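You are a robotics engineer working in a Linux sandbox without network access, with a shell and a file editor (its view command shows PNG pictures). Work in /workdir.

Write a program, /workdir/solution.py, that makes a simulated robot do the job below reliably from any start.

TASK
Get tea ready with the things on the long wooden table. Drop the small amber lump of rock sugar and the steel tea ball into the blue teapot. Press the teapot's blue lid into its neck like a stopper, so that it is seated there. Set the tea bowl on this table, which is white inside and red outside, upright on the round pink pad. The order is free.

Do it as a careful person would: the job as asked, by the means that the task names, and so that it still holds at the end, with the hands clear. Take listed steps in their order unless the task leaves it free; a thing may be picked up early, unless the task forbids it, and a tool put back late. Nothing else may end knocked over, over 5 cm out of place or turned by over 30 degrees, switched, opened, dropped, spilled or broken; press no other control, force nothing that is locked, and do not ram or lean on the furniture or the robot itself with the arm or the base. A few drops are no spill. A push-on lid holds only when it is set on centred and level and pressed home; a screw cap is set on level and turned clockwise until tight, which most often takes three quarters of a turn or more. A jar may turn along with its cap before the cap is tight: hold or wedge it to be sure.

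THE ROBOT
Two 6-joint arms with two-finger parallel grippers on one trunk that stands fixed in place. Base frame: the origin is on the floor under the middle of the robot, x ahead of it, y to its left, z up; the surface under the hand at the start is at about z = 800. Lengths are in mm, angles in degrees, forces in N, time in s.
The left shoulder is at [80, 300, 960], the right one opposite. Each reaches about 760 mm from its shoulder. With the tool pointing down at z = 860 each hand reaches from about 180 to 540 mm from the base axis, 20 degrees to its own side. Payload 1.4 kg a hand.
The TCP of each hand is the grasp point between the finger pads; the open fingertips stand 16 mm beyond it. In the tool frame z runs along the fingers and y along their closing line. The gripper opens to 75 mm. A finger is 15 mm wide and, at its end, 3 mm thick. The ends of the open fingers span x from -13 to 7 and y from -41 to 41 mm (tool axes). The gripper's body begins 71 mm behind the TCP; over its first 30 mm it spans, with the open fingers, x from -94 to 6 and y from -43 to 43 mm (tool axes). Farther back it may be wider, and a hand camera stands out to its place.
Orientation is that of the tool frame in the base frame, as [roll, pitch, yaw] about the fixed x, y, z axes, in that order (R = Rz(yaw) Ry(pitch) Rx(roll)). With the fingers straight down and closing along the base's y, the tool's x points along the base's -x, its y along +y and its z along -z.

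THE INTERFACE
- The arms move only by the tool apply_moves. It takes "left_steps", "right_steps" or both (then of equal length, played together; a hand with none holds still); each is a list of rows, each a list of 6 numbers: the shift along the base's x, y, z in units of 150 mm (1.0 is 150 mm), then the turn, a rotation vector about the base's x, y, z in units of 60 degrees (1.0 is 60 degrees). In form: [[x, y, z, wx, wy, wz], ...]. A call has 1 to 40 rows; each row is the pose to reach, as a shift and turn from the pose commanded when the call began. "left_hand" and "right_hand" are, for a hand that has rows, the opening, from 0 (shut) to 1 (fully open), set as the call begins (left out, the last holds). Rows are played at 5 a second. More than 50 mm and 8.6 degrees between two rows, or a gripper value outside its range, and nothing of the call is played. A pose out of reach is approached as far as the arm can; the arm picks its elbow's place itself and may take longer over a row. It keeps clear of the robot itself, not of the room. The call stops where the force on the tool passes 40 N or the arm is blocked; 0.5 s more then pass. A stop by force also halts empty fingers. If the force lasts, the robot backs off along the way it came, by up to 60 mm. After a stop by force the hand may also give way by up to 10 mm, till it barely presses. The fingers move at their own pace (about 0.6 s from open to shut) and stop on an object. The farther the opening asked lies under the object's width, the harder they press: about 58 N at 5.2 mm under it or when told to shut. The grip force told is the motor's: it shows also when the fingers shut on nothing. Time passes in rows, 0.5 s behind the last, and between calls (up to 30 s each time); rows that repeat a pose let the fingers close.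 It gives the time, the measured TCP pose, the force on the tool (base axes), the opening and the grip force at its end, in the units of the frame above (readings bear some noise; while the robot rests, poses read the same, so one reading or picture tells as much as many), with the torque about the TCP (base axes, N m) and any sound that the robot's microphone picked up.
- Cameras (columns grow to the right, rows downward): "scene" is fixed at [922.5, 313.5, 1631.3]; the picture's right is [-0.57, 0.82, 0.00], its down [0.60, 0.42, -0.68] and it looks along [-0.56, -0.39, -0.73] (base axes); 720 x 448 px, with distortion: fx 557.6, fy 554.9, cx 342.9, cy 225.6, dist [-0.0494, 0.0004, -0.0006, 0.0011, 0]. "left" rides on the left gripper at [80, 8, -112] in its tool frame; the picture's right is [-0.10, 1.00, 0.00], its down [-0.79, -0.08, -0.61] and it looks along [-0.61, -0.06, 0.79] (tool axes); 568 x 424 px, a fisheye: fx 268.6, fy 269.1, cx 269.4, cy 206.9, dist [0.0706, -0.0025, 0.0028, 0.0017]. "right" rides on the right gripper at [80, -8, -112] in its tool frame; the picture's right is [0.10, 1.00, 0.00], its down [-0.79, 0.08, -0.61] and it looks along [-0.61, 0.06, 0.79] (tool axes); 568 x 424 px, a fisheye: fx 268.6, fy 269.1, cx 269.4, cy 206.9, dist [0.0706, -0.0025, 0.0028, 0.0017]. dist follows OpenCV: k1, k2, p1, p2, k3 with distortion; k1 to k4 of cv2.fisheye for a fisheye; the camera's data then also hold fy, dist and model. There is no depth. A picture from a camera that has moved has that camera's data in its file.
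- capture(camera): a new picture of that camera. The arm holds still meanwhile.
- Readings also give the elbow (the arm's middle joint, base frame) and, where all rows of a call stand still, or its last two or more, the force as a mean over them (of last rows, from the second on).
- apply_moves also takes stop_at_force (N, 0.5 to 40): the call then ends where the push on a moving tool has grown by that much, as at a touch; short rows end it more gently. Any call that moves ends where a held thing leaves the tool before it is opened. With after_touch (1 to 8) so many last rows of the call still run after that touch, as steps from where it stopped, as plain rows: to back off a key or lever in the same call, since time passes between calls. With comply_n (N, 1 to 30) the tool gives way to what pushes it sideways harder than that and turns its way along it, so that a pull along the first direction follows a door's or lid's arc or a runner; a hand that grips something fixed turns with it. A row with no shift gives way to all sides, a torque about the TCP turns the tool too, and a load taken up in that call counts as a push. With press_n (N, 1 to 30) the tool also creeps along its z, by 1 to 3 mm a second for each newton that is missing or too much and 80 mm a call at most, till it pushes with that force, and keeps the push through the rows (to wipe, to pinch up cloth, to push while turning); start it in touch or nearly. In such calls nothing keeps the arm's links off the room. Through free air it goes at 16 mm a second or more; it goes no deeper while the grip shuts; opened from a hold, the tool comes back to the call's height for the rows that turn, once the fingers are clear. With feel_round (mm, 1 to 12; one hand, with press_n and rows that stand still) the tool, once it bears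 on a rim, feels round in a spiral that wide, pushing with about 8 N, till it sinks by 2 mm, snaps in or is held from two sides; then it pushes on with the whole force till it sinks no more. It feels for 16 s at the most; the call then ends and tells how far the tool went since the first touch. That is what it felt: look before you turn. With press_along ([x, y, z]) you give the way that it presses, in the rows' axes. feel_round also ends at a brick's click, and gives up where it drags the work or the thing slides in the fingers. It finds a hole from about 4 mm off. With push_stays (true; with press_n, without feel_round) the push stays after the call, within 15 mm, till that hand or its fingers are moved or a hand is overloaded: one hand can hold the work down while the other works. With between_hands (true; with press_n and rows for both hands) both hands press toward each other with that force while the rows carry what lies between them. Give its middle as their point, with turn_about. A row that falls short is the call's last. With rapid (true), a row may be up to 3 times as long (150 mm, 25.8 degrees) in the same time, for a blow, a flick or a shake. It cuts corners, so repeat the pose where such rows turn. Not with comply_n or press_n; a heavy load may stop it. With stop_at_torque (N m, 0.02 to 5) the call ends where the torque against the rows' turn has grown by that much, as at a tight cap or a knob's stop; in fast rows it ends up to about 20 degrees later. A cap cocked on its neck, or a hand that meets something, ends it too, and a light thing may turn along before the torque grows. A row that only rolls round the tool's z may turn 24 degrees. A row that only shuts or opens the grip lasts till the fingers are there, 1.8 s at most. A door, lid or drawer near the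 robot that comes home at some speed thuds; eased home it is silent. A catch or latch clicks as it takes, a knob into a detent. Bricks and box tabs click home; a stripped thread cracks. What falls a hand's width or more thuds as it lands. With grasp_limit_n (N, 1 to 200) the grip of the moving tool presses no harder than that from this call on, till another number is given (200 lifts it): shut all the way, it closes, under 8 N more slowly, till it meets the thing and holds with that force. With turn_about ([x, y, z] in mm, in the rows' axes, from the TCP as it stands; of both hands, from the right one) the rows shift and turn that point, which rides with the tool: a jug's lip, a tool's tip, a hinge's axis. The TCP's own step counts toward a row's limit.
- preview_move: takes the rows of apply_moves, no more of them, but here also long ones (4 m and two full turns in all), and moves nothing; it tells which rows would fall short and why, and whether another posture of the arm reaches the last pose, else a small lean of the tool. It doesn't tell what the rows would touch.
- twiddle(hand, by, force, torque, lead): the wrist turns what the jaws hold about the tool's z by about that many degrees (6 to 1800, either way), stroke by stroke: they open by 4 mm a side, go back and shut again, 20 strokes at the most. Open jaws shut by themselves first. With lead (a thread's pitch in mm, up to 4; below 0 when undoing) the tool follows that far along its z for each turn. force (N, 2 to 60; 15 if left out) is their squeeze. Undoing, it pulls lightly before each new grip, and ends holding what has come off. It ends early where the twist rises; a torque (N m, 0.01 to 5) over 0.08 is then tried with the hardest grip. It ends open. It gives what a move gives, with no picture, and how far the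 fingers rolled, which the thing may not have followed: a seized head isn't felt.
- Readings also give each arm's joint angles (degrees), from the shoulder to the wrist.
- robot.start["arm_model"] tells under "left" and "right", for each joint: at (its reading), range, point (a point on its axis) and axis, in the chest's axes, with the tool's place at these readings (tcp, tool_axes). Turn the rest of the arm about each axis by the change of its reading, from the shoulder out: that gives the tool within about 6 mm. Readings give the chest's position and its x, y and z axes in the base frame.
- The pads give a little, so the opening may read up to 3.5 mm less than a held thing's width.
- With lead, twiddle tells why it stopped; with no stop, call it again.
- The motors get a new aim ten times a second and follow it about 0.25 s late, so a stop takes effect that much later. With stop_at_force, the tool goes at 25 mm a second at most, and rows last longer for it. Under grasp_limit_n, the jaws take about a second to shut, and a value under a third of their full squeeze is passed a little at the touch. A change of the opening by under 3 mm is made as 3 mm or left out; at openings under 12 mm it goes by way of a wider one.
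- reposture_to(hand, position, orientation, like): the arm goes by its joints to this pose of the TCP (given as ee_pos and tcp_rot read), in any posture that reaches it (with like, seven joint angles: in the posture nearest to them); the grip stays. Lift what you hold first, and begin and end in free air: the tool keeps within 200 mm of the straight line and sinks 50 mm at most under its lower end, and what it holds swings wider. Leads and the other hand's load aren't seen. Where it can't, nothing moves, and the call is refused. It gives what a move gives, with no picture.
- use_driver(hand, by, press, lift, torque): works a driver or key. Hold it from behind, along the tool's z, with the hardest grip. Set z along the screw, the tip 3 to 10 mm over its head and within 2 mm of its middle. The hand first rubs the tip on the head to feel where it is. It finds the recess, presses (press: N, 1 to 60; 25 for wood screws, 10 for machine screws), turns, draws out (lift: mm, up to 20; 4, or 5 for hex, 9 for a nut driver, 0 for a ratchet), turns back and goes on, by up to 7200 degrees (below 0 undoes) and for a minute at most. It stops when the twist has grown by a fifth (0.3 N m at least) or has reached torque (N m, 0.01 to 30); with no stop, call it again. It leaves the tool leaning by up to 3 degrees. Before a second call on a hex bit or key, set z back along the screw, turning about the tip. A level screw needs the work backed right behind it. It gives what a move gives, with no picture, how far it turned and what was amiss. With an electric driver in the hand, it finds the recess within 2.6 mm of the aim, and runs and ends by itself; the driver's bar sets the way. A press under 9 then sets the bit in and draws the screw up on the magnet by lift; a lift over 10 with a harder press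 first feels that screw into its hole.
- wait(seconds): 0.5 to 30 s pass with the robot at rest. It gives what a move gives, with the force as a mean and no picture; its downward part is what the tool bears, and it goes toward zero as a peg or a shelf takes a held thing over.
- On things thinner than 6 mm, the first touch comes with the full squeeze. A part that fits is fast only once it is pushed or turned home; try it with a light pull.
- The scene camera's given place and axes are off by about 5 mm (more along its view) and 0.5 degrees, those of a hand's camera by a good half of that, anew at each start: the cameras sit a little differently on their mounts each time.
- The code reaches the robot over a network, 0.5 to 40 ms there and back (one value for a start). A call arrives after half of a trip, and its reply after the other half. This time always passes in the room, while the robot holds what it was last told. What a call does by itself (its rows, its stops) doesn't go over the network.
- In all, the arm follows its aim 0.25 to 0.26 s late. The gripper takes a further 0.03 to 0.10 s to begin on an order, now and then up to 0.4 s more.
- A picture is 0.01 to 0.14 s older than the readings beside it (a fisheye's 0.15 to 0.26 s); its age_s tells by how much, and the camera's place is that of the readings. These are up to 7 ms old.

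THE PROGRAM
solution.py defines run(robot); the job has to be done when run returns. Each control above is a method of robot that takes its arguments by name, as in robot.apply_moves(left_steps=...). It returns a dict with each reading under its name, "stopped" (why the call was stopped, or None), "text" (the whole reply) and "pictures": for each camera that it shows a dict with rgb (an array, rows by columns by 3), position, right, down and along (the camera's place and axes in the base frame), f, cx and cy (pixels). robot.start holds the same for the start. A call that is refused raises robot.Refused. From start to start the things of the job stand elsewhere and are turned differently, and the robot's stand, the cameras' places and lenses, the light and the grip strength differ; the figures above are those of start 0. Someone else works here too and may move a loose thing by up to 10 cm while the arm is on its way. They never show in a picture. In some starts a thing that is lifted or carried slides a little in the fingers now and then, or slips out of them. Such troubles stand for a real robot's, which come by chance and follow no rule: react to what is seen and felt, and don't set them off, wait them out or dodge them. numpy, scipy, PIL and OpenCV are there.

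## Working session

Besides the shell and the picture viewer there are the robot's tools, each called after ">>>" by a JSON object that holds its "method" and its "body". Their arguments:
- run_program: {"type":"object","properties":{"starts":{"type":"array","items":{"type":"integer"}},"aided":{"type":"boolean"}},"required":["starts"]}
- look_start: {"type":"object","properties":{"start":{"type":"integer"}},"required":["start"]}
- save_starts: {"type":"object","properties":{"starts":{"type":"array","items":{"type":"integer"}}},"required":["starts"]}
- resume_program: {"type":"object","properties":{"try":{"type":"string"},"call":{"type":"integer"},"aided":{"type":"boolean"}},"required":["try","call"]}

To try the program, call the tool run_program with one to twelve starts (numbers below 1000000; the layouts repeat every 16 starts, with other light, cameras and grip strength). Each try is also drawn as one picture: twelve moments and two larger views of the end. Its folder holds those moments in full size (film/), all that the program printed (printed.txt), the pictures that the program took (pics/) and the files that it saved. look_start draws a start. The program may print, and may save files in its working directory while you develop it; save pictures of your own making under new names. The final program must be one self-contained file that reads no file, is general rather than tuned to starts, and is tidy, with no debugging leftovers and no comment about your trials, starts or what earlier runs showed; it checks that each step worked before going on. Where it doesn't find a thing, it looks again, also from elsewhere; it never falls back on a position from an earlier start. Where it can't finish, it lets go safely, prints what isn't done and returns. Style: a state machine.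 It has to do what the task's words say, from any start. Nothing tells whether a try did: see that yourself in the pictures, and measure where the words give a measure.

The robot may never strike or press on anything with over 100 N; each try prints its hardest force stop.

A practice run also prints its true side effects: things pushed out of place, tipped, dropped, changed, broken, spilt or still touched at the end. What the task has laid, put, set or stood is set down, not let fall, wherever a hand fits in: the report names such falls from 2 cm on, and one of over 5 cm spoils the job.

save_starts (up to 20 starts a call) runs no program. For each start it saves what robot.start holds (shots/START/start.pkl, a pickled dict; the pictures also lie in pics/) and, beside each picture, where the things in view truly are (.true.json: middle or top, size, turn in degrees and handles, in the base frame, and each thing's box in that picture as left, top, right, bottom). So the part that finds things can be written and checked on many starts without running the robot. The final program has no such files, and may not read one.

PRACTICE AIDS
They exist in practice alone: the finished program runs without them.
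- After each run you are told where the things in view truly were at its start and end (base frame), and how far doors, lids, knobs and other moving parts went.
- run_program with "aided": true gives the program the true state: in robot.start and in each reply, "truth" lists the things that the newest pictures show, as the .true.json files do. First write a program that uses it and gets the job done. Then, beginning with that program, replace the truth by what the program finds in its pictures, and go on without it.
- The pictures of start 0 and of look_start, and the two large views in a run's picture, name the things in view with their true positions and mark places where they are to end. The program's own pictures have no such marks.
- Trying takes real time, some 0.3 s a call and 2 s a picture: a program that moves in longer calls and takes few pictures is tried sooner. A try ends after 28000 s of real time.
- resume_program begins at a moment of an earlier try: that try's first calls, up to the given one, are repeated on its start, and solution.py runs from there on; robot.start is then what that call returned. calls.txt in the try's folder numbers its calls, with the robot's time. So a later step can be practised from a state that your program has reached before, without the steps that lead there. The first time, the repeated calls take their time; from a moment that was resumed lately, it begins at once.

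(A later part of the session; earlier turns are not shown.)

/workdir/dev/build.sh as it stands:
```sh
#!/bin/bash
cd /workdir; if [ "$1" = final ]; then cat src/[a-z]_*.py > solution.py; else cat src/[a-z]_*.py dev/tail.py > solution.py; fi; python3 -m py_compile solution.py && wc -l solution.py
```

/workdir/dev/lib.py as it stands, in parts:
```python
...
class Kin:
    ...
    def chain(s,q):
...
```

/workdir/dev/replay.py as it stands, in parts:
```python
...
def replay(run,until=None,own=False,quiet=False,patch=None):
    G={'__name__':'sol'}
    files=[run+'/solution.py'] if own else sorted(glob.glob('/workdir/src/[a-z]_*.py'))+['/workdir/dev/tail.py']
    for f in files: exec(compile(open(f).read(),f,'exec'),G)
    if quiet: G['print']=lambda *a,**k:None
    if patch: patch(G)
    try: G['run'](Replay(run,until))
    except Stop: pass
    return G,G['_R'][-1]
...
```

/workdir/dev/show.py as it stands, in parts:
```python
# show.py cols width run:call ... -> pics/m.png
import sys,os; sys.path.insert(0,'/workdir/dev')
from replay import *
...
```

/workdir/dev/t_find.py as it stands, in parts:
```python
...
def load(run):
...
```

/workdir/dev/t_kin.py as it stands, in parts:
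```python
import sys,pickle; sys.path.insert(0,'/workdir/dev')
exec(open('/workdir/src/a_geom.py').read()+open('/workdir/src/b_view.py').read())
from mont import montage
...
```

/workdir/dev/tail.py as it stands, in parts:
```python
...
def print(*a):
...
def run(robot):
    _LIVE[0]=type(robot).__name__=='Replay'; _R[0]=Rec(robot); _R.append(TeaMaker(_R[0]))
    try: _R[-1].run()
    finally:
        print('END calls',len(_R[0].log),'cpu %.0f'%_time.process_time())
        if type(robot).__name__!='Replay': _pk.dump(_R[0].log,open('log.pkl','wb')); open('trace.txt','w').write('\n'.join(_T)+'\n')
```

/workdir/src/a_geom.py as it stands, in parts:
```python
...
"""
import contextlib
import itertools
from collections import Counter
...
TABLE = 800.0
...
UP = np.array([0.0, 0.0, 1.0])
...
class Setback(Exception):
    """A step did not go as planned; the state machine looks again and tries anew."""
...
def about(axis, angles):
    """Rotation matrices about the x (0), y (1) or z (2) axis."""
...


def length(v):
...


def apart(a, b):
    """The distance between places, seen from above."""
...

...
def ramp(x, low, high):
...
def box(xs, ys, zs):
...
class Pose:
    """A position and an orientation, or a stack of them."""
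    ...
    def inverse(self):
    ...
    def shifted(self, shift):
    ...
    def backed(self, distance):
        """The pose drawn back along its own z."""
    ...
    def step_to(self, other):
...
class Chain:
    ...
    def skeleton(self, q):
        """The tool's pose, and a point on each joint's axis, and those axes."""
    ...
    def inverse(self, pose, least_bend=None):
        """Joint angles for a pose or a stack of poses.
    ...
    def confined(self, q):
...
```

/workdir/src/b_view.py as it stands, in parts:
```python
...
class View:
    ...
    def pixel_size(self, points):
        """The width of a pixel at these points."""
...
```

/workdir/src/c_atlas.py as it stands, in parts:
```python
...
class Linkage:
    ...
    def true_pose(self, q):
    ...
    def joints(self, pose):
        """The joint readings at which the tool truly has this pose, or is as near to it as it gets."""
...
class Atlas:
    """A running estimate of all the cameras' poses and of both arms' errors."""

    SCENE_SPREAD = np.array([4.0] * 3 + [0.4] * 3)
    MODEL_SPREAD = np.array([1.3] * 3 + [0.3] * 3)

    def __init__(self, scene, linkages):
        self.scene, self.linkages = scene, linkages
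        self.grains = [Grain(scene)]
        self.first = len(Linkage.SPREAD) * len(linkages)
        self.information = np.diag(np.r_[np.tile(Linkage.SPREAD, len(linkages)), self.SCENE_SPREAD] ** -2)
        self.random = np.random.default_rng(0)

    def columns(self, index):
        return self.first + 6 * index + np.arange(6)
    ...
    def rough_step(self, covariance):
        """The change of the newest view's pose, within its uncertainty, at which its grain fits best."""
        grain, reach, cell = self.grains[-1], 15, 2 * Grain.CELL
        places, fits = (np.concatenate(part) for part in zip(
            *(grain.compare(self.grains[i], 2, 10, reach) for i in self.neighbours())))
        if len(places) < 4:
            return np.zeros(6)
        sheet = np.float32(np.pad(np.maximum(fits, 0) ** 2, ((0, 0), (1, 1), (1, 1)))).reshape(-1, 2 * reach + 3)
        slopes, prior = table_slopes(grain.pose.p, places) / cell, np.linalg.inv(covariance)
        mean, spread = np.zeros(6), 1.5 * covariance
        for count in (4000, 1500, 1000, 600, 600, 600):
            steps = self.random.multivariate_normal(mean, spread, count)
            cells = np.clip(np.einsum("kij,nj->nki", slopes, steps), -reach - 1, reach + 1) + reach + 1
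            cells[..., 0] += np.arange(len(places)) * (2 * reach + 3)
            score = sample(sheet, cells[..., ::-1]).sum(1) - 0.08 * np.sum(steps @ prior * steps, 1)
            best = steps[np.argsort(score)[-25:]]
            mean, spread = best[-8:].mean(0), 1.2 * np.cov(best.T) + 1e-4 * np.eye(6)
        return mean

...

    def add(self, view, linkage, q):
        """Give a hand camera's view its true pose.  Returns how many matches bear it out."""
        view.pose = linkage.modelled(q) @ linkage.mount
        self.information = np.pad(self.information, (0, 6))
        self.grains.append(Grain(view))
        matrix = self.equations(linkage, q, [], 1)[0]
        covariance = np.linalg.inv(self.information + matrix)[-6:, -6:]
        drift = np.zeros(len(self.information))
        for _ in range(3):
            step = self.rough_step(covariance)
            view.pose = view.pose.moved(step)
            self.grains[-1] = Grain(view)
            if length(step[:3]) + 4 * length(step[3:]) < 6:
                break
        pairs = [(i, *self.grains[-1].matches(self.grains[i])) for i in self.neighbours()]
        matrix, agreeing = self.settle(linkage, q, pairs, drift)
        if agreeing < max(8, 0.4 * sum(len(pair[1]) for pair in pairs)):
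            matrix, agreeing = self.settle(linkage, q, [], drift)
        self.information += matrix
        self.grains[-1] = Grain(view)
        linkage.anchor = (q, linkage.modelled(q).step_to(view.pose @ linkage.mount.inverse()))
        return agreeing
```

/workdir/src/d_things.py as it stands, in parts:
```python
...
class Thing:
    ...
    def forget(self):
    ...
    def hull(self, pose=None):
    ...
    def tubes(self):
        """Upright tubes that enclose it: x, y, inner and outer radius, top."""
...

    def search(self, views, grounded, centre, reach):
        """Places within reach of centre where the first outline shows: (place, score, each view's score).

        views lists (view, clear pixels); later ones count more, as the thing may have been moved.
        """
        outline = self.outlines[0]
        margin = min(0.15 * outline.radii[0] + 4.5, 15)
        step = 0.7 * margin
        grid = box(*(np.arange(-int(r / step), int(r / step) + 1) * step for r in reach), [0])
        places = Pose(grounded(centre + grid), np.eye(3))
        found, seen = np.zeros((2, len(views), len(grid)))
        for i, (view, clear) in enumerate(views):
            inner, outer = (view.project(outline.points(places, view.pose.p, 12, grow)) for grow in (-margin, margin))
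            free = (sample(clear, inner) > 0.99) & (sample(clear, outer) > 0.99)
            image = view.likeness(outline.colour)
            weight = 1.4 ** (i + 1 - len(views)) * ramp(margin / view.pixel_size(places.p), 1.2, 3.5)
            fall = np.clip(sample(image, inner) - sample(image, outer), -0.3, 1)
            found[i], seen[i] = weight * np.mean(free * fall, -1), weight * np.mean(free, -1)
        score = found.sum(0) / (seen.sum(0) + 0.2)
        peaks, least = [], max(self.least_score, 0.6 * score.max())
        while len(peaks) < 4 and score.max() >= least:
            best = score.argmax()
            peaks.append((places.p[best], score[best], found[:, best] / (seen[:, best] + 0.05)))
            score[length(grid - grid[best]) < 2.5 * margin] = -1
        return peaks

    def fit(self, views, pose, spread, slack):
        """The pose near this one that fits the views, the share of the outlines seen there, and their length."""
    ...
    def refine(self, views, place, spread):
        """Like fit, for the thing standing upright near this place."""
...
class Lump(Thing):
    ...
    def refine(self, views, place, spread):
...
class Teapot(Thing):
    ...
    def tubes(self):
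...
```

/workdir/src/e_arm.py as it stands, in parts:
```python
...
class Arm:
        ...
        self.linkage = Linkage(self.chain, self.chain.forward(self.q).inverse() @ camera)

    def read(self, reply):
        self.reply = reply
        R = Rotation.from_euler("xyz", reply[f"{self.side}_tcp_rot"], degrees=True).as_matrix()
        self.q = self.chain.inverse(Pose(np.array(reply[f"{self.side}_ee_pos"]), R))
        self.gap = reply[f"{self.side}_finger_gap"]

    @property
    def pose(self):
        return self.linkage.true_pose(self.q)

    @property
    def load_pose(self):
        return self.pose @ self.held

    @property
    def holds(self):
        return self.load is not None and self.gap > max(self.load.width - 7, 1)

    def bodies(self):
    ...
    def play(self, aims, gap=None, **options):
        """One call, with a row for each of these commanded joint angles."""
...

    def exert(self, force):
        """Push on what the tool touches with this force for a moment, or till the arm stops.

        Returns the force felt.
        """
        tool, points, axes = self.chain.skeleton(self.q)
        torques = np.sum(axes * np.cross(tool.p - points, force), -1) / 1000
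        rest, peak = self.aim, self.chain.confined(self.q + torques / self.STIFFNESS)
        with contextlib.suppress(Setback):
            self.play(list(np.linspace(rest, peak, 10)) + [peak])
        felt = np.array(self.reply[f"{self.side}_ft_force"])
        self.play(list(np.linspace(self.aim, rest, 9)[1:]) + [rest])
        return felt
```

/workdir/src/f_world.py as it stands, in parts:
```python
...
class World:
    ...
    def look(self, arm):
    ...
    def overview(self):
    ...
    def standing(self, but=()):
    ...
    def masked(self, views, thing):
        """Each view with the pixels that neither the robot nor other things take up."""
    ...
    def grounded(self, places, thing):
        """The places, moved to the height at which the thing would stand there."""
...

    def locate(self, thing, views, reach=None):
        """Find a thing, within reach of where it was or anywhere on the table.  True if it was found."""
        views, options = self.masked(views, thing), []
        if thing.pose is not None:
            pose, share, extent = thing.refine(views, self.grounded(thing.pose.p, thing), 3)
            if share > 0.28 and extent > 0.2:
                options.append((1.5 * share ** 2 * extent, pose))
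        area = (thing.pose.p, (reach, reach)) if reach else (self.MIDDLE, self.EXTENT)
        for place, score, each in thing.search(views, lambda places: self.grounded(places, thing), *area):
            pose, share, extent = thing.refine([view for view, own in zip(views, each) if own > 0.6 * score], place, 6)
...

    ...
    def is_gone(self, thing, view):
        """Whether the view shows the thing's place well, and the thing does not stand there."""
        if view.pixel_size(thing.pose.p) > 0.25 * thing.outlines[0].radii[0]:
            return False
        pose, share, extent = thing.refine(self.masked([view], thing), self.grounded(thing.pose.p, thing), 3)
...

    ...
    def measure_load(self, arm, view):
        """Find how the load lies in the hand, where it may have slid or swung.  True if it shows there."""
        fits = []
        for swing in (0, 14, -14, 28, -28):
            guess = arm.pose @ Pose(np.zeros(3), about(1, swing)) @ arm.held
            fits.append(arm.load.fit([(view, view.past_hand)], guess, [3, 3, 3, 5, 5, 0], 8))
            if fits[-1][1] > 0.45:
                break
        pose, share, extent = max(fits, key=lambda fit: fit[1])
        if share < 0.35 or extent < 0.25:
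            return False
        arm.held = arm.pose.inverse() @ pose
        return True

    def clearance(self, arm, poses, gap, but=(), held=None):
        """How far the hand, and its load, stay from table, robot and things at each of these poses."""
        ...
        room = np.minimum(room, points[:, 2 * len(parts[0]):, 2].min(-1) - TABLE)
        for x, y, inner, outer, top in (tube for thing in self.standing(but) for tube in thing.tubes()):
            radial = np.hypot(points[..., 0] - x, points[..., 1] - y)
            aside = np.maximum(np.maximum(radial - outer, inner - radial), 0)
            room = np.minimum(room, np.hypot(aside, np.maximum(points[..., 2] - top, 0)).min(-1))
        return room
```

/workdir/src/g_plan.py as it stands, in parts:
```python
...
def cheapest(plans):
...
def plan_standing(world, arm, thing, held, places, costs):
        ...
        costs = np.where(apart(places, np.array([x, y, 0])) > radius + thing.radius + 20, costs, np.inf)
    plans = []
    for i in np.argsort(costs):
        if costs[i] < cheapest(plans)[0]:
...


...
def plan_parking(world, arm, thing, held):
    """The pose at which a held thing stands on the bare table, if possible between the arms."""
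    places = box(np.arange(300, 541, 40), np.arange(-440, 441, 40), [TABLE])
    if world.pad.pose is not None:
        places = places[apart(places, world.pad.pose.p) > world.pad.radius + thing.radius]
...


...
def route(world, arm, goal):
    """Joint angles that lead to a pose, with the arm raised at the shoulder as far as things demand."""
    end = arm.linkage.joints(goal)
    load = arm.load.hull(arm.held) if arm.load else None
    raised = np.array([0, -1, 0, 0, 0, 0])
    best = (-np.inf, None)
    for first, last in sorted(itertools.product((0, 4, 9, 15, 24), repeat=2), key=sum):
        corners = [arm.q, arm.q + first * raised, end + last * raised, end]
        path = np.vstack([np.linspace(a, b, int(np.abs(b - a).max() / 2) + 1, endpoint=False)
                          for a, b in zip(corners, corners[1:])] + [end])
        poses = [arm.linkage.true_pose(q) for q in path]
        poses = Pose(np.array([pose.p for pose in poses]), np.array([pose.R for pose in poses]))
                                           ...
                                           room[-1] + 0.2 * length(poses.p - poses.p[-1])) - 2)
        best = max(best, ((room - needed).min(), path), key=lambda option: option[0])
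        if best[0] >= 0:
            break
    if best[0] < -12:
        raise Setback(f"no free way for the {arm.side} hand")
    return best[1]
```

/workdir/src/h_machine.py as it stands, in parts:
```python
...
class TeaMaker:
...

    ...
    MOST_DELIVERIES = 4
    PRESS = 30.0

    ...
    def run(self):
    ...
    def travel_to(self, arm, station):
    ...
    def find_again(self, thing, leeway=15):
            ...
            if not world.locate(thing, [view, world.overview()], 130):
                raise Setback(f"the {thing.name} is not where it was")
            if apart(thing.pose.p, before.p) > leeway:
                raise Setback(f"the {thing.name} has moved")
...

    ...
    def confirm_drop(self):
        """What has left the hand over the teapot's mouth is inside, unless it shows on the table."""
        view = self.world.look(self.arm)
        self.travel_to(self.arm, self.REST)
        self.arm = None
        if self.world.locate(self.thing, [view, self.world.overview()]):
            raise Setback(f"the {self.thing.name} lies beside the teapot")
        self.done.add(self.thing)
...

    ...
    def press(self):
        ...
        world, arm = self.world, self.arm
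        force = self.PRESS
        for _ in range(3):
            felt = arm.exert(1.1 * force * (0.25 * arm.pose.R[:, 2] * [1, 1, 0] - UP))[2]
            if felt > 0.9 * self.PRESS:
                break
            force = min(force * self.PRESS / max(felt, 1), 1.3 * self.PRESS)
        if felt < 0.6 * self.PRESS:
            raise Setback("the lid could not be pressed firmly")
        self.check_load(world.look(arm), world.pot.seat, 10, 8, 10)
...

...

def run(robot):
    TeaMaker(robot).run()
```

```bash
cd /workdir && python3 - <<'E'
def sub(p,a,b,n=1):
    p='/workdir/src/'+p; s=open(p).read(); assert s.count(a)>=1,(p,a); open(p,'w').write(s.replace(a,b) if n==0 else s.replace(a,b,n))
sub('a_geom.py','import contextlib\n','')
s=open('/workdir/src/e_arm.py').read(); a=s.index('    def exert')
s=s[:a]+'''    def exert(self, force):
        """Push on what the tool touches with this force for a moment.  Returns the force felt.

        A hard push may be stopped as blocked; the aim then stays where the joints had given way to.
        """
        tool, points, axes = self.chain.skeleton(self.q)
        torques = np.sum(axes * np.cross(tool.p - points, force), -1) / 1000
        rest, peak = self.aim, self.chain.confined(self.q + torques / self.STIFFNESS)
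        felt = -0.8 * force
        try:
            self.play([*np.linspace(rest, peak, 8)[1:], peak])
            felt = np.array(self.reply[f"{self.side}_ft_force"])
            self.play([*np.linspace(peak, rest, 8)[1:], rest])
        except Setback as stop:
            self.aim = self.q + 0.1 * (peak - self.q) * ("blocked" in str(stop))
            self.play([*np.linspace(self.aim, rest, 4)[1:], rest])
        return felt


'''
open('/workdir/src/e_arm.py','w').write(s)
sub('h_machine.py','''        force = self.PRESS
        for _ in range(3):
            felt = arm.exert(1.1 * force * (0.25 * arm.pose.R[:, 2] * [1, 1, 0] - UP))[2]
            if felt > 0.9 * self.PRESS:
                break
            force = min(force * self.PRESS / max(felt, 1), 1.3 * self.PRESS)
        if felt < 0.6 * self.PRESS:
''','''        force = self.PRESS * (0.25 * arm.pose.R[:, 2] * [1, 1, 0] - UP)
        if max(arm.exert(force)[2] for _ in range(2)) < 0.6 * self.PRESS:
''')
sub('h_machine.py','PRESS = 30.0','PRESS = 38.0')
sub('h_machine.py','''                raise Setback(f"the {thing.name} is not where it was")
''','''                if thing is self.thing:
                    thing.forget()
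                raise Setback(f"the {thing.name} is not where it was")
''')
sub('h_machine.py','''        """What has left the hand over the teapot's mouth is inside, unless it shows on the table."""
        view = self.world.look(self.arm)
        self.travel_to(self.arm, self.REST)
        self.arm = None
        if self.world.locate(self.thing, [view, self.world.overview()]):
''','''        """What has left the hand over the teapot's mouth is inside, unless it shows on the table around."""
        world = self.world
        view = world.look(self.arm)
        self.travel_to(self.arm, self.REST)
        self.arm = None
        if world.locate(self.thing, [view, world.overview()], 220, world.pot):
''')
sub('f_world.py','''    def locate(self, thing, views, reach=None):
        """Find a thing, within reach of where it was or anywhere on the table.  True if it was found."""
        views, options = self.masked(views, thing), []
        if thing.pose is not None:
            pose, share, extent = thing.refine(views, self.grounded(thing.pose.p, thing), 3)
            if share > 0.28 and extent > 0.2:
                options.append((1.5 * share ** 2 * extent, pose))
        area = (thing.pose.p, (reach, reach)) if reach else (self.MIDDLE, self.EXTENT)
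''','''    def locate(self, thing, views, reach=None, around=None):
        """Find a thing: within reach of its last place or of another thing, or anywhere.  True if it was found."""
        views, options = self.masked(views, thing), []
        good = [view for view in views if thing.pose is not None and thing.visibility(view[0], thing.pose.p) > 0.2]
        if good:
            pose, share, extent = thing.refine(good, self.grounded(thing.pose.p, thing), 3)
            if share > 0.28 and extent > 0.2:
                options.append((1.5 * share ** 2 * extent, pose))
        area = ((around or thing).pose.p, (reach, reach)) if reach else (self.MIDDLE, self.EXTENT)
''')
sub('f_world.py','''        if view.pixel_size(thing.pose.p) > 0.25 * thing.outlines[0].radii[0]:
''','''        if thing.visibility(view, thing.pose.p) < 0.4:
''')
sub('d_things.py','''    def search(self, views, grounded, centre, reach):''','''    @property
    def margin(self):
        """How far inside and outside its outline colours are compared."""
        return min(0.15 * self.outlines[0].radii[0] + 4.5, 15)

    def visibility(self, view, places):
        """From 0 to 1: whether the view is near and steep enough to tell the thing at these places."""
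        steepness = (view.pose.p[2] - TABLE) / np.maximum(apart(places, view.pose.p) - self.radius, 1)
        return ramp(self.margin / view.pixel_size(places), 1.2, 3.5) * ramp(steepness, 0.36, 0.5)

    def search(self, views, grounded, centre, reach):''')
sub('d_things.py','''        outline = self.outlines[0]
        margin = min(0.15 * outline.radii[0] + 4.5, 15)
''','''        outline, margin = self.outlines[0], self.margin
''')
sub('d_things.py','''ramp(margin / view.pixel_size(places.p), 1.2, 3.5)
            fall''','''self.visibility(view, places.p)
            fall''')
sub('f_world.py','''        fits = []
        for swing in (0, 14, -14, 28, -28):
            guess = arm.pose @ Pose(np.zeros(3), about(1, swing)) @ arm.held
            fits.append(arm.load.fit([(view, view.past_hand)], guess, [3, 3, 3, 5, 5, 0], 8))
            if fits[-1][1] > 0.45:
                break
        pose, share, extent = max(fits, key=lambda fit: fit[1])
        if share < 0.35 or extent < 0.25:
            return False
        arm.held = arm.pose.inverse() @ pose
        return True
''','''        options = []
        for swing in (0, 14, -14, 28, -28):
            guess = arm.pose @ Pose(np.zeros(3), about(1, swing)) @ arm.held
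            pose, share, extent = arm.load.fit([(view, view.past_hand)], guess, [3, 3, 3, 5, 5, 0], 8)
            stray = length(arm.load_pose.step_to(pose)[:3])
            if share > (0.65 if stray > 7 else 0.35) and extent > 0.25:
                options.append((share - 0.015 * stray, pose))
        if options:
            arm.held = arm.pose.inverse() @ max(options, key=lambda option: option[0])[1]
''')
sub('f_world.py','''where it may have slid or swung.  True if it shows there."""''','''where it may have slid or swung."""''')
sub('g_plan.py','''        best = max(best, ((room - needed).min(), path), key=lambda option: option[0])
        if best[0] >= 0:
            break
    if best[0] < -12:
        raise Setback(f"no free way for the {arm.side} hand")
    return best[1]
''','''        if room.min() >= min(room[0] - 1, room[-1] - 1, 4):
            plans.append((max((needed - room).max(), 0), path))
            if plans[-1][0] == 0:
                break
    if not plans:
        raise Setback(f"no free way for the {arm.side} hand")
    return cheapest(plans)[1]
''')
sub('g_plan.py','''    best = (-np.inf, None)
''','''    plans = []
''')
sub('g_plan.py','''    places = box(np.arange(300, 541, 40), np.arange(-440, 441, 40), [TABLE])
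''','''    span = [other.pose.p[1] for other in world.standing()] + [arm.pose.p[1]]
    places = box(np.arange(300, 541, 40), np.arange(min(span), max(span) + 1, 40), [TABLE])
''')
E
cat > /tmp/r.py <<'E'
import sys; sys.path.insert(0,'/workdir/dev')
from replay import *
G,M=replay('/workdir/runs/018_start8',36,quiet=True)
w=M.world; arm=M.arm; globals().update(G)
goal=M.goal.backed(70).shifted(15*UP)
end = arm.linkage.joints(goal); load = arm.load.hull(arm.held); raised = np.array([0, -1, 0, 0, 0, 0])
for first,last in [(0,0),(4,0),(9,0),(15,0),(24,0),(24,9),(24,24)]:
    corners = [arm.q, arm.q + first * raised, end + last * raised, end]
    path = np.vstack([np.linspace(a, b, int(np.abs(b - a).max() / 2) + 1, endpoint=False) for a, b in zip(corners, corners[1:])] + [end])
    poses = [arm.linkage.true_pose(q) for q in path]
    poses = Pose(np.array([pose.p for pose in poses]), np.array([pose.R for pose in poses]))
    sys.stdout.write(str((first,last,w.clearance(arm, poses, max(arm.gap, 1), (arm.load,), load).round(0)))+'\n')
sys.stdout.write(str((w.pot.pose.p,w.pot.pose.R[:,0],arm.load_pose.p)))
E
python3 /tmp/r.py; python3 dev/show.py 2 700 '018_start8:33,36'
```

```text
(0, 0, array([ 7.,  7.,  3.,  0.,  0.,  0.,  0.,  0.,  0.,  0.,  0.,  0.,  0.,  0.,  0.,  0.,  0.,  0.,  0.,  0.,  0.,  0.,  0.,  0.,  0.,  0.,  0.,  0.,  0.,  0.,  0.,  1.,  5.,  8., 11., 13., 15., 18.,
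       20., 23., 26., 29., 33., 36., 39., 42., 46., 49., 53., 56., 60., 63., 63.]))
(4, 0, array([ 7.,  5.,  4.,  3.,  0.,  0.,  0.,  0.,  0.,  0.,  0.,  0.,  0.,  0.,  0.,  0.,  0.,  0.,  0.,  0.,  0.,  0.,  0.,  0.,  0.,  0.,  0.,  0.,  0.,  1.,  4.,  6.,  9., 12., 15., 18., 20., 22.,
       23., 26., 28., 30., 33., 35., 38., 41., 43., 46., 49., 51., 54., 57., 60., 63., 63.]))
(9, 0, array([ 7.,  5.,  3.,  2.,  0.,  0.,  0.,  0.,  0.,  0.,  0.,  0.,  0.,  0.,  0.,  0.,  0.,  0.,  0.,  0.,  0.,  1.,  2.,  4.,  6.,  7.,  9., 11., 13., 14., 16., 18., 20., 22., 24., 26., 28., 30.,
       31., 33., 34., 35., 37., 39., 41., 43., 44., 46., 48., 50., 52., 54., 56., 59., 61., 63., 63.]))
(15, 0, array([ 7.,  5.,  3.,  2.,  0.,  1.,  6.,  7., 17., 17., 17., 17., 17., 18., 18., 19., 20., 21., 22., 23., 24., 25., 26., 27., 28., 29., 30., 31., 32., 33., 34., 35., 36., 37., 38., 39., 40., 41.,
       43., 44., 45., 45., 46., 47., 47., 48., 49., 50., 51., 52., 53., 54., 56., 57., 58., 59., 60., 62., 63., 63.]))
(24, 0, array([ 7.,  5.,  3.,  2.,  0.,  0.,  6.,  7., 16., 27., 39., 51., 63., 75., 74., 74., 73., 73., 73., 72., 72., 72., 72., 72., 72., 72., 71., 71., 71., 71., 71., 70., 70., 70., 70., 70., 69., 69.,
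       69., 69., 69., 68., 68., 68., 68., 68., 67., 66., 66., 66., 65., 65., 65., 64., 64., 64., 64., 64., 63., 63., 63., 63., 63., 63., 63.]))
(24, 9, array([  7.,   5.,   3.,   2.,   0.,   0.,   6.,   7.,  16.,  27.,  39.,  51.,  63.,  75.,  76.,  76.,  77.,  78.,  79.,  80.,  81.,  82.,  83.,  84.,  85.,  87.,  88.,  89.,  90.,  91.,  92.,  93.,
        94.,  95.,  96.,  97.,  99., 100., 101., 102., 103., 104., 105., 107., 108., 108., 109., 110., 111., 112., 113., 114., 115., 116., 117., 119., 120., 121., 122., 124., 125., 126., 128., 129.,
       116., 103.,  90.,  76.,  63.]))
(24, 24, array([  7.,   5.,   3.,   2.,   0.,   0.,   6.,   7.,  16.,  27.,  39.,  51.,  63.,  75.,  78.,  80.,  83.,  86.,  89.,  92.,  95.,  98., 102., 105., 108., 111., 115., 118., 121., 124., 127., 130.,
       134., 137., 140., 143., 147., 150., 153., 157., 160., 163., 167., 170., 173., 176., 179., 182., 185., 188., 191., 195., 198., 201., 205., 208., 211., 215., 218., 222., 225., 229., 232., 236.,
       223., 210., 197., 184., 170., 157., 144., 131., 117., 104.,  90.,  77.,  63.]))
(array([475.1,  72.9, 800.8]), array([0., 1., 0.]), array([453.7, 215.8, 831.2]))
```

View /workdir/pics/m.png

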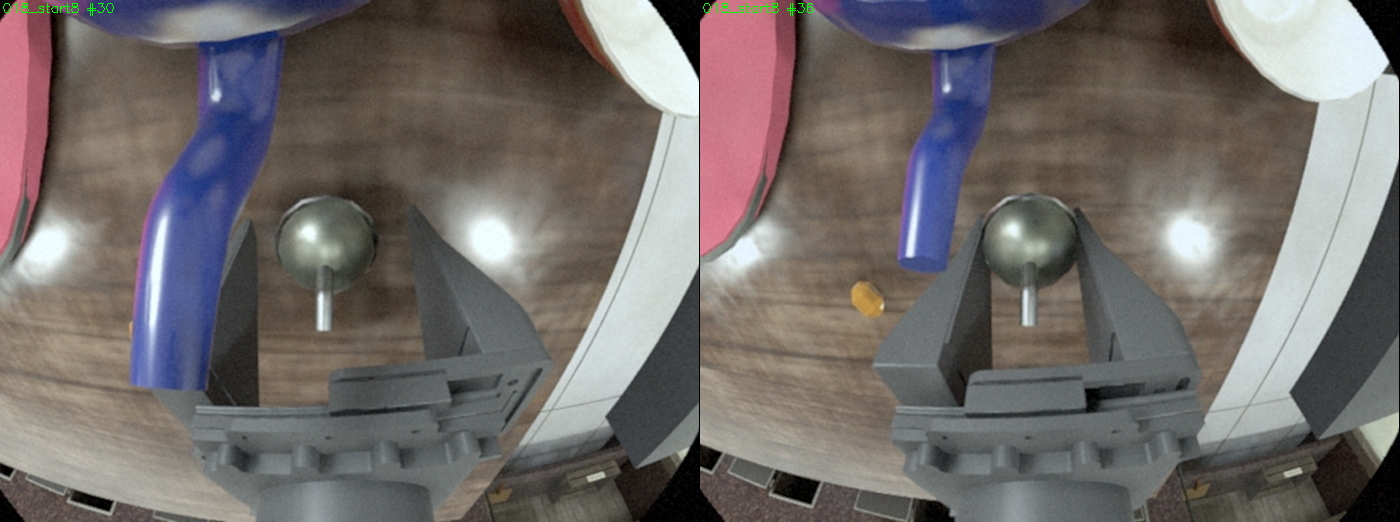

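```bash
cd /workdir && cat > dev/ed.py <<'E'
def sub(p,a,b,n=1):
    p='/workdir/src/'+p; s=open(p).read(); assert s.count(a)>=1,(p,a); open(p,'w').write(s.replace(a,b) if n==0 else s.replace(a,b,n))
E
python3 - <<'E'
exec(open('/workdir/dev/ed.py').read())
sub('g_plan.py','''    """Joint angles that lead to a pose, with the arm raised at the shoulder as far as things demand."""
    end = arm.linkage.joints(goal)
    load = arm.load.hull(arm.held) if arm.load else None
    raised = np.array([0, -1, 0, 0, 0, 0])
    plans = []
    for first, last in sorted(itertools.product((0, 4, 9, 15, 24), repeat=2), key=sum):
        corners = [arm.q, arm.q + first * raised, end + last * raised, end]
        path = np.vstack([np.linspace(a, b, int(np.abs(b - a).max() / 2) + 1, endpoint=False)
                          for a, b in zip(corners, corners[1:])] + [end])
''','''    """Joint angles that lead to a pose: up, across and down, as high as things demand."""
    rises = (0, 30, 65, 105, 150, 200)
    up, down = ([arm.linkage.joints(pose.shifted(rise * UP)) for rise in rises] for pose in (arm.pose, goal))
    load = arm.load.hull(arm.held) if arm.load else None
    plans = []
    for first, last in sorted(itertools.product(range(len(rises)), repeat=2), key=sum):
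        corners = [arm.q] + up[1:first + 1] + down[last::-1]
        path = np.vstack([np.linspace(a, b, int(np.abs(b - a).max() / 2) + 1, endpoint=False)
                          for a, b in zip(corners, corners[1:])] + corners[-1:])
''')
E
dev/build.sh; python3 dev/t_loc.py 2>&1 | tail -3; cat dev/t_loc.py; ls runs/*/views.pkl
```

```text
1556 solution.py
    rng=np.random.default_rng(0); names=sys.argv[1].split(','); tot={}
                                        ~~~~~~~~^^^
IndexError: list index out of range
# known pose right / displaced: outcome of World.locate in single views
exec(open('/workdir/dev/base.py').read())
rng=np.random.default_rng(0); names=sys.argv[1].split(','); tot={}
for run in sorted(sum([glob.glob('/workdir/runs/'+a) for a in sys.argv[2:]],[])):
    V=cached(run); w0=world_of(V[7]); T0={}
    for d in V[:8]: T0.update(d['truth'])
    for d in V[7:]:
        for n in names:
            t=d['truth'].get(NAMES[n]); 
            if t is None or w0.by[n].pose is None or NAMES[n] not in T0 or d['load']==n or n not in d['things']: continue
            subject=(d['todo']==n and not d['load']) or (n=='teapot' and d['load'] in('lid','sugar','tea ball')) or (n=='pad' and d['load']=='tea bowl')
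            if not(subject or d['side']=='scene') or abs(t['centre'][2]-T0[NAMES[n]]['centre'][2])>20: continue
            ref=w0.by[n].pose.shifted((np.array(t['centre'])-T0[NAMES[n]]['centre'])*[1,1,0]); v=view_of(d)
            for mode in (0,1):
                w=world_of(d); th=w.by[n]; a=rng.uniform(0,6.3); th.pose=ref.shifted(mode*rng.uniform(18,100)*np.array([np.cos(a),np.sin(a),0])); p0=th.pose
                ok=w.locate(th,[v],130); e=apart(th.pose.p,ref.p)
                r='miss' if not ok else 'ok' if e<(14 if n=='pad' else 8) else 'stale' if apart(th.pose.p,p0.p)<12 else 'WRONG'
                k=(n,d['side']=='scene',mode); tot.setdefault(k,Counter())[r]+=1
                if r!='ok' and (mode==0 or r!='miss') and not(r=='miss' and d['side']=='scene'): print(d['run'],d['call'],d['side'],n,mode,r,'%.0f'%e)
for k in sorted(tot): print(k,dict(tot[k]))
runs/011_start0/views.pkl
runs/011_start10/views.pkl
runs/011_start11/views.pkl
runs/011_start12/views.pkl
runs/011_start13/views.pkl
runs/011_start3/views.pkl
runs/011_start4/views.pkl
runs/011_start5/views.pkl
runs/011_start6/views.pkl
runs/011_start7/views.pkl
runs/011_start8/views.pkl
runs/011_start9/views.pkl
runs/012_start14/views.pkl
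runs/012_start15/views.pkl
runs/012_start17/views.pkl
runs/012_start18/views.pkl
runs/012_start20/views.pkl
runs/012_start22/views.pkl
runs/012_start23/views.pkl
runs/012_start26/views.pkl
runs/012_start28/views.pkl
runs/012_start31/views.pkl
runs/012_start41/views.pkl
runs/012_start43/views.pkl
runs/015_start3/views.pkl
runs/016_start1/views.pkl
runs/016_start3/views.pkl
runs/017_start0/views.pkl
runs/017_start2/views.pkl
runs/017_start4/views.pkl
runs/017_start5/views.pkl
runs/017_start6/views.pkl
runs/017_start7/views.pkl
```

```bash
cd /workdir && python3 dev/t_loc.py "pad,teapot,tea bowl,lid,sugar,tea ball" '016*' '017*' 2>&1 | tail -42
```

```text
016_start3 121 right pad 0 miss 0
017_start0 155 right pad 0 miss 0
017_start0 157 right pad 1 WRONG 15
017_start4 44 left sugar 0 miss 0
017_start4 52 left teapot 0 miss 0
017_start4 60 left teapot 0 miss 0
017_start4 67 left teapot 0 miss 0
017_start4 68 scene teapot 1 stale 32
017_start4 125 right pad 1 WRONG 14
017_start5 102 right pad 0 miss 0
017_start6 32 scene tea bowl 1 WRONG 21
017_start6 130 left pad 0 miss 0
017_start7 16 left tea ball 0 WRONG 12
017_start7 16 left tea ball 1 WRONG 13
017_start7 112 left pad 0 miss 0
('lid', False, 0) {'ok': 27}
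('lid', False, 1) {'ok': 27}
('lid', True, 0) {'ok': 48}
('lid', True, 1) {'ok': 48}
('pad', False, 0) {'ok': 19, 'miss': 5}
('pad', False, 1) {'miss': 8, 'ok': 14, 'WRONG': 2}
('pad', True, 0) {'ok': 64}
('pad', True, 1) {'ok': 64}
('sugar', False, 0) {'ok': 23, 'miss': 1}
('sugar', False, 1) {'ok': 23, 'miss': 1}
('sugar', True, 0) {'ok': 29}
('sugar', True, 1) {'ok': 29}
('tea ball', False, 0) {'ok': 29, 'WRONG': 1}
('tea ball', False, 1) {'ok': 29, 'WRONG': 1}
('tea ball', True, 0) {'ok': 12}
('tea ball', True, 1) {'ok': 12}
('tea bowl', False, 0) {'ok': 29}
('tea bowl', False, 1) {'ok': 29}
('tea bowl', True, 0) {'ok': 59, 'miss': 5}
('tea bowl', True, 1) {'ok': 57, 'miss': 6, 'WRONG': 1}
('teapot', False, 0) {'ok': 107, 'miss': 3}
('teapot', False, 1) {'ok': 51, 'miss': 59}
('teapot', True, 0) {'ok': 64}
('teapot', True, 1) {'ok': 50, 'miss': 13, 'stale': 1}
```

>>> {"method": "run_program", "body": {"starts": [4,9,10,11,12,13,14,15], "aided": true}}

```text
start 4: the simulator could not run this start; take another

start 9: the simulator could not run this start; take another

start 10: the program ran to its end; ended at 250 s after 123 calls; force stops 0; side effects: none; picture: runs/019_start10/film.png
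truly, at the start (base frame, mm): rock sugar lump middle [577.0, 429.0, 808.0], turned -85.0 degrees; teapot middle [436.0, 133.0, 858.0], turned 93.0 degrees; filled tea ball middle [435.0, 441.0, 832.0], turned -58.0 degrees; teapot lid middle [427.0, -192.0, 827.0], turned -131.0 degrees; tea bowl middle [272.0, 82.0, 827.0], turned -1.0 degrees; quilted pot pad middle [690.0, -15.0, 807.0]
truly, at the end (base frame, mm): rock sugar lump middle [430.0, 111.0, 815.0], turned -57.0 degrees; teapot middle [436.0, 133.0, 858.0], turned 93.0 degrees; filled tea ball middle [475.0, 135.0, 833.0], turned -127.0 degrees; teapot lid middle [439.0, 130.0, 931.0], turned -100.0 degrees; tea bowl middle [673.0, -27.0, 842.0], turned -58.0 degrees; quilted pot pad middle [690.0, -15.0, 807.0]
#123 END calls 124 cpu 136

start 11: the program did not end by itself; ended at 148 s after 77 calls; force stops 0; side effects: brew pot lid is still touched; picture: runs/019_start11/film.png
truly, at the start (base frame, mm): rock sugar lump middle [411.0, 401.0, 808.0], turned 82.0 degrees; teapot middle [420.0, 95.0, 858.0], turned 90.0 degrees; filled tea ball middle [407.0, 293.0, 832.0], turned -11.0 degrees; teapot lid middle [455.0, -95.0, 827.0], turned 0.0 degrees; tea bowl middle [267.0, 78.0, 827.0], turned 80.0 degrees; quilted pot pad middle [690.0, -15.0, 807.0]
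truly, at the end (base frame, mm): teapot middle [420.0, 95.0, 858.0], turned 90.0 degrees; filled tea ball middle [452.0, 91.0, 835.0], turned -47.0 degrees; teapot lid middle [395.0, 102.0, 998.0], turned -1.0 degrees; tea bowl middle [267.0, 78.0, 827.0], turned 80.0 degrees; quilted pot pad middle [690.0, -15.0, 807.0]

start 12: the program ran to its end; ended at 215 s after 124 calls; force stops 0; side effects: none; picture: runs/019_start12/film.png
truly, at the start (base frame, mm): rock sugar lump middle [529.0, 464.0, 808.0], turned 42.0 degrees; teapot middle [520.0, 187.0, 858.0], turned 90.0 degrees; filled tea ball middle [496.0, 347.0, 832.0], turned -109.0 degrees; teapot lid middle [415.0, 12.0, 827.0], turned 178.0 degrees; tea bowl middle [390.0, 183.0, 827.0], turned 90.0 degrees; quilted pot pad middle [790.0, 235.0, 807.0]
truly, at the end (base frame, mm): teapot middle [520.0, 186.0, 858.0], turned 90.0 degrees; teapot lid middle [521.0, 182.0, 931.0], turned -157.0 degrees; tea bowl middle [746.0, 237.0, 842.0], turned 93.0 degrees; quilted pot pad middle [790.0, 235.0, 807.0]
#124 END calls 125 cpu 165

start 13: the simulator could not run this start; take another

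start 14: the program ran to its end; ended at 217 s after 128 calls; force stops 0; side effects: none; picture: runs/019_start14/film.png
truly, at the start (base frame, mm): rock sugar lump middle [631.0, 336.0, 808.0], turned -141.0 degrees; teapot middle [481.0, 79.0, 858.0], turned -88.0 degrees; filled tea ball middle [330.0, 190.0, 832.0], turned -114.0 degrees; teapot lid middle [465.0, -172.0, 827.0], turned -143.0 degrees; tea bowl middle [315.0, 53.0, 827.0], turned -3.0 degrees; quilted pot pad middle [740.0, 85.0, 807.0]
truly, at the end (base frame, mm): teapot middle [481.0, 79.0, 858.0], turned -88.0 degrees; teapot lid middle [482.0, 81.0, 931.0], turned -118.0 degrees; tea bowl middle [715.0, 78.0, 842.0], turned 15.0 degrees; quilted pot pad middle [740.0, 85.0, 807.0]
#128 END calls 129 cpu 138

start 15: the program ran to its end; ended at 208 s after 114 calls; force stops 0; side effects: none; picture: runs/019_start15/film.png
truly, at the start (base frame, mm): rock sugar lump middle [358.0, 361.0, 808.0], turned -19.0 degrees; teapot middle [420.0, 122.0, 858.0], turned 90.0 degrees; filled tea ball middle [465.0, 361.0, 832.0], turned 49.0 degrees; teapot lid middle [442.0, -137.0, 827.0], turned -80.0 degrees; tea bowl middle [278.0, 140.0, 827.0], turned 179.0 degrees; quilted pot pad middle [690.0, 35.0, 807.0]
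truly, at the end (base frame, mm): teapot middle [420.0, 122.0, 858.0], turned 90.0 degrees; teapot lid middle [423.0, 117.0, 931.0], turned -61.0 degrees; tea bowl middle [683.0, 33.0, 843.0], turned -123.0 degrees; quilted pot pad middle [690.0, 35.0, 807.0]
#114 END calls 115 cpu 146
```

```bash
cd /workdir; ls runs | tail -12; ls -la runs/019_start11 runs/019_start4 2>&1 | head -40; cat runs/019_start11/printed.txt; tail -5 runs/019_start11/calls.txt; free -m; df -h /workdir /tmp | cat; du -sh runs; ps aux --sort=-%cpu | head -8; nproc; uptime
```

```text
018_start2
018_start4
018_start6
018_start8
019_start10
019_start11
019_start12
019_start13
019_start14
019_start15
019_start4
019_start9
runs/019_start11:
total 1668
drwxr-xr-x  4 agent agent    4096 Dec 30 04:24 .
drwxr-xr-x 58 agent agent    4096 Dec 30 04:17 ..
-rw-r--r--  1 agent agent    1589 Jan  1  1970 calls.txt
drwxr-xr-x  2 agent agent    4096 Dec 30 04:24 film
-rw-r--r--  1 agent agent 1609045 Jan  1  1970 film.png
drwxr-xr-x  2 agent agent    4096 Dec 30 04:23 pics
-rw-r--r--  1 agent agent       0 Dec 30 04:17 printed.txt
-rw-r--r--  1 agent agent   75298 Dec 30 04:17 solution.py

runs/019_start4:
total 104
drwxr-xr-x  4 agent agent  4096 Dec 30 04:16 .
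drwxr-xr-x 58 agent agent  4096 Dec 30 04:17 ..
drwxr-xr-x  2 agent agent 12288 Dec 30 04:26 .link
drwxr-xr-x  2 agent agent  4096 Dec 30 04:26 pics
-rw-r--r--  1 agent agent   273 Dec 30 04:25 printed.txt
-rw-r--r--  1 agent agent 75298 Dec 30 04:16 solution.py
73 137.9 s apply_moves
74 139.4 s apply_moves
75 139.5 s capture
76 148.1 s apply_moves
77 148.1 s capture
               total        used        free      shared  buff/cache   available
Mem:            3984         275        3807          13          50        3709
Swap:              0           0           0
Filesystem      Size  Used Avail Use% Mounted on
/dev/vda        252G  3.0G   79G   4% /
/dev/vda        252G  3.0G   79G   4% /
1.3G	runs
USER       PID %CPU %MEM    VSZ   RSS TTY      STAT START   TIME COMMAND
root        51  0.8  0.0      0     0 ?        S    Dec29   3:48 [kswapd0]
root         1  0.3  0.3  65448 13352 ?        S<Ll Dec29   1:30 /process_api --firecracker-init --addr 0.0.0.0:2024 --max-ws-buffer-size 32768 --block-local-connections --log-vsock-port 5002 --control-vsock-port 5001 --listen-vsock-port 2024 --tcp-readiness-only --auth-required
root      5463  0.2  0.0      0     0 ?        I<   04:27   0:09 [kworker/1:2H-kblockd]
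root        26  0.0  0.0      0     0 ?        I<   Dec29   0:10 [kworker/1:0H-kblockd]
root      5460  0.0  0.0      0     0 ?        I    04:24   0:01 [kworker/1:0-virtio_vsock]
root        15  0.0  0.0      0     0 ?        I    Dec29   0:04 [rcu_preempt]
2
 05:46:41 up  7:39,  0 users,  load average: 0.02, 0.02, 0.21
```

```bash
cd /workdir && for r in runs/019_start{4,9,13}; do echo $r; cat $r/printed.txt; ls $r/pics | wc -l; done; cat > /tmp/mem.py <<'E'
import sys,resource,time,cProfile,pstats; sys.path.insert(0,'/workdir/dev')
from replay import *
t=time.process_time(); pr=cProfile.Profile(); pr.enable()
G,M=replay('/workdir/runs/019_start15',quiet=True)
pr.disable(); print('cpu',time.process_time()-t,'maxrss MB',resource.getrusage(resource.RUSAGE_SELF).ru_maxrss/1024, len(M.world.atlas.grains))
pstats.Stats(pr).sort_stats('cumulative').print_stats(32)
E
python3 /tmp/mem.py | cut -c1-150 | head -60
```

```text
runs/019_start4
#47 Setback: the sugar is not where it was
#60 Setback: the sugar is not where it was
#71 Setback: the sugar is not where it was
#84 Setback: the right arm has stopped: stopped in row 5 (right hand): the held thing left the tool
#123 Setback: the sugar is not where it was
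100
runs/019_start9
90
runs/019_start13
88
cpu 49.099283388 maxrss MB 624.28125 38
         10858937 function calls (10846029 primitive calls) in 45.690 seconds

   Ordered by: cumulative time
   List reduced from 2086 to 32 due to restriction <32>

   ncalls  tottime  percall  cumtime  percall filename:lineno(function)
        1    0.000    0.000   45.701   45.701 /workdir/dev/replay.py:24(replay)
        1    0.000    0.000   45.229   45.229 /workdir/dev/tail.py:55(run)
        1    0.000    0.000   45.204   45.204 /workdir/src/h_machine.py:31(run)
   471/21    0.006    0.000   45.204    2.153 /workdir/dev/tail.py:32(g)
       37    0.001    0.000   22.099    0.597 /workdir/src/f_world.py:21(register)
       37    0.011    0.000   21.953    0.593 /workdir/src/c_atlas.py:224(add)
       31    0.000    0.000   20.200    0.652 /workdir/src/f_world.py:29(look)
       22    0.000    0.000   17.348    0.789 /workdir/src/h_machine.py:65(find_again)
        4    0.000    0.000   13.517    3.379 /workdir/src/h_machine.py:161(fetch)
       30    0.002    0.000    9.848    0.328 /workdir/src/f_world.py:74(locate)
       45    0.311    0.007    9.780    0.217 /workdir/src/c_atlas.py:196(rough_step)
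        1    0.000    0.000    8.999    8.999 /workdir/src/h_machine.py:117(survey)
      453    0.036    0.000    7.602    0.017 /workdir/src/g_plan.py:29(best_turn)
      142    0.493    0.003    7.570    0.053 /workdir/src/c_atlas.py:131(matches)
      312    0.156    0.000    7.539    0.024 /workdir/src/c_atlas.py:116(compare)
      745    5.457    0.007    7.365    0.010 /workdir/src/f_world.py:131(clearance)
      270    7.042    0.026    7.042    0.026 {built-in method numpy._core._multiarray_umath.c_einsum}
        4    0.001    0.000    6.870    1.717 /workdir/src/g_plan.py:90(plan_pick)
    40128    6.381    0.000    6.381    0.000 {matchTemplate}
       42    0.001    0.000    6.339    0.151 /workdir/src/g_plan.py:70(plan_delivery)
        1    0.000    0.000    6.260    6.260 /workdir/src/h_machine.py:218(seat)
      201    0.195    0.001    6.161    0.031 /workdir/src/b_view.py:116(fit_edges)
      199    0.004    0.000    6.114    0.031 /workdir/src/d_things.py:118(fit)
       15    0.005    0.000    5.860    0.391 /workdir/src/g_plan.py:48(plan_drop)
       30    0.020    0.001    5.614    0.187 /workdir/src/d_things.py:93(search)
      168    0.011    0.000    5.256    0.031 /workdir/src/d_things.py:104(<genexpr>)
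        2    0.000    0.000    5.172    2.586 /workdir/src/h_machine.py:193(drop)
     6965    0.068    0.000    5.149    0.001 /workdir/src/d_things.py:120(predict)
     2916    1.619    0.001    5.110    0.002 /workdir/src/d_things.py:36(points)
      104    0.001    0.000    4.520    0.043 /workdir/src/d_things.py:137(refine)
      120    0.396    0.003    3.855    0.032 /workdir/src/c_atlas.py:82(__init__)
```

```bash
cd /workdir && python3 - <<'E'
exec(open('/workdir/dev/ed.py').read())
sub('c_atlas.py','''            cells = np.clip(np.einsum("kij,nj->nki", slopes, steps), -reach - 1, reach + 1) + reach + 1
''','''            cells = (np.float32(steps) @ np.float32(slopes).reshape(-1, 6).T).reshape(count, -1, 2)
            cells = np.clip(cells, -reach - 1, reach + 1) + reach + 1
''')
sub('c_atlas.py','''    MODEL_SPREAD = np.array([1.3] * 3 + [0.3] * 3)
''','''    MODEL_SPREAD = np.array([1.3] * 3 + [0.3] * 3)
    FIRST_KEPT, MOST_KEPT = 7, 20
''')
sub('c_atlas.py','''    def add(self, view, linkage, q):
        """Give a hand camera's view its true pose.  Returns how many matches bear it out."""
''','''    def make_room(self):
        """Keep the first and the latest views only, with what the others have told."""
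        for grain in self.grains:
            grain.view.maps.clear()
        if len(self.grains) >= self.MOST_KEPT:
            gone = self.columns(self.FIRST_KEPT)
            told = self.information[gone]
            reduced = self.information - told.T @ np.linalg.solve(told[:, gone], told)
            self.information = np.delete(np.delete(reduced, gone, 0), gone, 1)
            del self.grains[self.FIRST_KEPT]

    def add(self, view, linkage, q):
        """Give a hand camera's view its true pose.  Returns how many matches bear it out."""
        self.make_room()
''')
sub('d_things.py','''np.maximum(apart(places, view.pose.p) - self.radius, 1)
        return ramp(self.margin / view.pixel_size(places), 1.2, 3.5) * ramp(steepness, 0.36, 0.5)''','''np.maximum(apart(places, view.pose.p) - self.radius - 170, 1)
        return ramp(self.margin / view.pixel_size(places), 1.2, 3.5) * ramp(steepness, 0.48, 0.68)''')
sub('h_machine.py','''def run(robot):
''','''def run(robot):
    cv2.setNumThreads(1)
''')
sub('f_world.py','''        for x, y, inner, outer, top in (tube for thing in self.standing(but) for tube in thing.tubes()):
            radial = np.hypot(points[..., 0] - x, points[..., 1] - y)
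            aside = np.maximum(np.maximum(radial - outer, inner - radial), 0)
            room = np.minimum(room, np.hypot(aside, np.maximum(points[..., 2] - top, 0)).min(-1))
        return room
''','''        xs, ys, zs = np.float32(np.moveaxis(points, -1, 0), order="C")
        for x, y, inner, outer, top in np.float32([tube for thing in self.standing(but) for tube in thing.tubes()]):
            radial = np.sqrt((xs - x) ** 2 + (ys - y) ** 2)
            aside = np.maximum(np.maximum(radial - outer, inner - radial), 0)
            room = np.minimum(room, np.sqrt((aside ** 2 + np.maximum(zs - top, 0) ** 2).min(-1)))
        return room
''')
sub('f_world.py','np.float32(np.moveaxis(points, -1, 0), order="C")','np.ascontiguousarray(np.moveaxis(points, -1, 0), np.float32)')
E
sed -i 's/^def run(robot):/def run(robot):\n    cv2.setNumThreads(1)/' dev/tail.py
sed -i "s/'cpu %.0f'%_time.process_time())/'cpu %.0f'%_time.process_time(),'MB',__import__('resource').getrusage(0).ru_maxrss\/\/1024)/" dev/tail.py
python3 /tmp/mem.py | cut -c1-150 | head -24; python3 dev/t_loc.py "sugar,tea ball,teapot" '017_start4' | tail -12
```

```text
DIVERGED at 43 capture apply_moves
cpu 20.599853337 maxrss MB 407.71484375 16
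         5019367 function calls (5006728 primitive calls) in 18.297 seconds

   Ordered by: cumulative time
   List reduced from 2068 to 32 due to restriction <32>

   ncalls  tottime  percall  cumtime  percall filename:lineno(function)
        1    0.001    0.001   18.303   18.303 /workdir/dev/replay.py:24(replay)
        1    0.000    0.000   17.892   17.892 /workdir/dev/tail.py:55(run)
        1    0.000    0.000   17.863   17.863 /workdir/src/h_machine.py:31(run)
    189/8    0.003    0.000   17.863    2.233 /workdir/dev/tail.py:32(g)
        1    0.000    0.000    8.910    8.910 /workdir/src/h_machine.py:117(survey)
       14    0.001    0.000    7.992    0.571 /workdir/src/f_world.py:74(locate)
       14    0.016    0.001    5.690    0.406 /workdir/src/d_things.py:93(search)
      117    0.010    0.000    5.300    0.045 /workdir/src/d_things.py:104(<genexpr>)
       15    0.000    0.000    5.215    0.348 /workdir/src/f_world.py:21(register)
        2    0.000    0.000    5.208    2.604 /workdir/src/h_machine.py:161(fetch)
       15    0.005    0.000    5.155    0.344 /workdir/src/c_atlas.py:237(add)
     1679    1.439    0.001    4.679    0.003 /workdir/src/d_things.py:36(points)
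        8    0.000    0.000    3.639    0.455 /workdir/src/h_machine.py:65(find_again)
       10    0.000    0.000    3.551    0.355 /workdir/src/f_world.py:29(look)
       81    0.079    0.001    3.096    0.038 /workdir/src/b_view.py:116(fit_edges)
       79    0.002    0.000    3.028    0.038 /workdir/src/d_things.py:118(fit)
('sugar', False, 0) {'ok': 3}
('sugar', False, 1) {'ok': 3}
('sugar', True, 0) {'ok': 3}
('sugar', True, 1) {'ok': 3}
('tea ball', False, 0) {'ok': 3}
('tea ball', False, 1) {'ok': 3}
('tea ball', True, 0) {'ok': 1}
('tea ball', True, 1) {'ok': 1}
('teapot', False, 0) {'ok': 10, 'miss': 3}
('teapot', False, 1) {'ok': 7, 'WRONG': 3, 'miss': 3}
('teapot', True, 0) {'ok': 10}
('teapot', True, 1) {'miss': 6, 'ok': 4}
```

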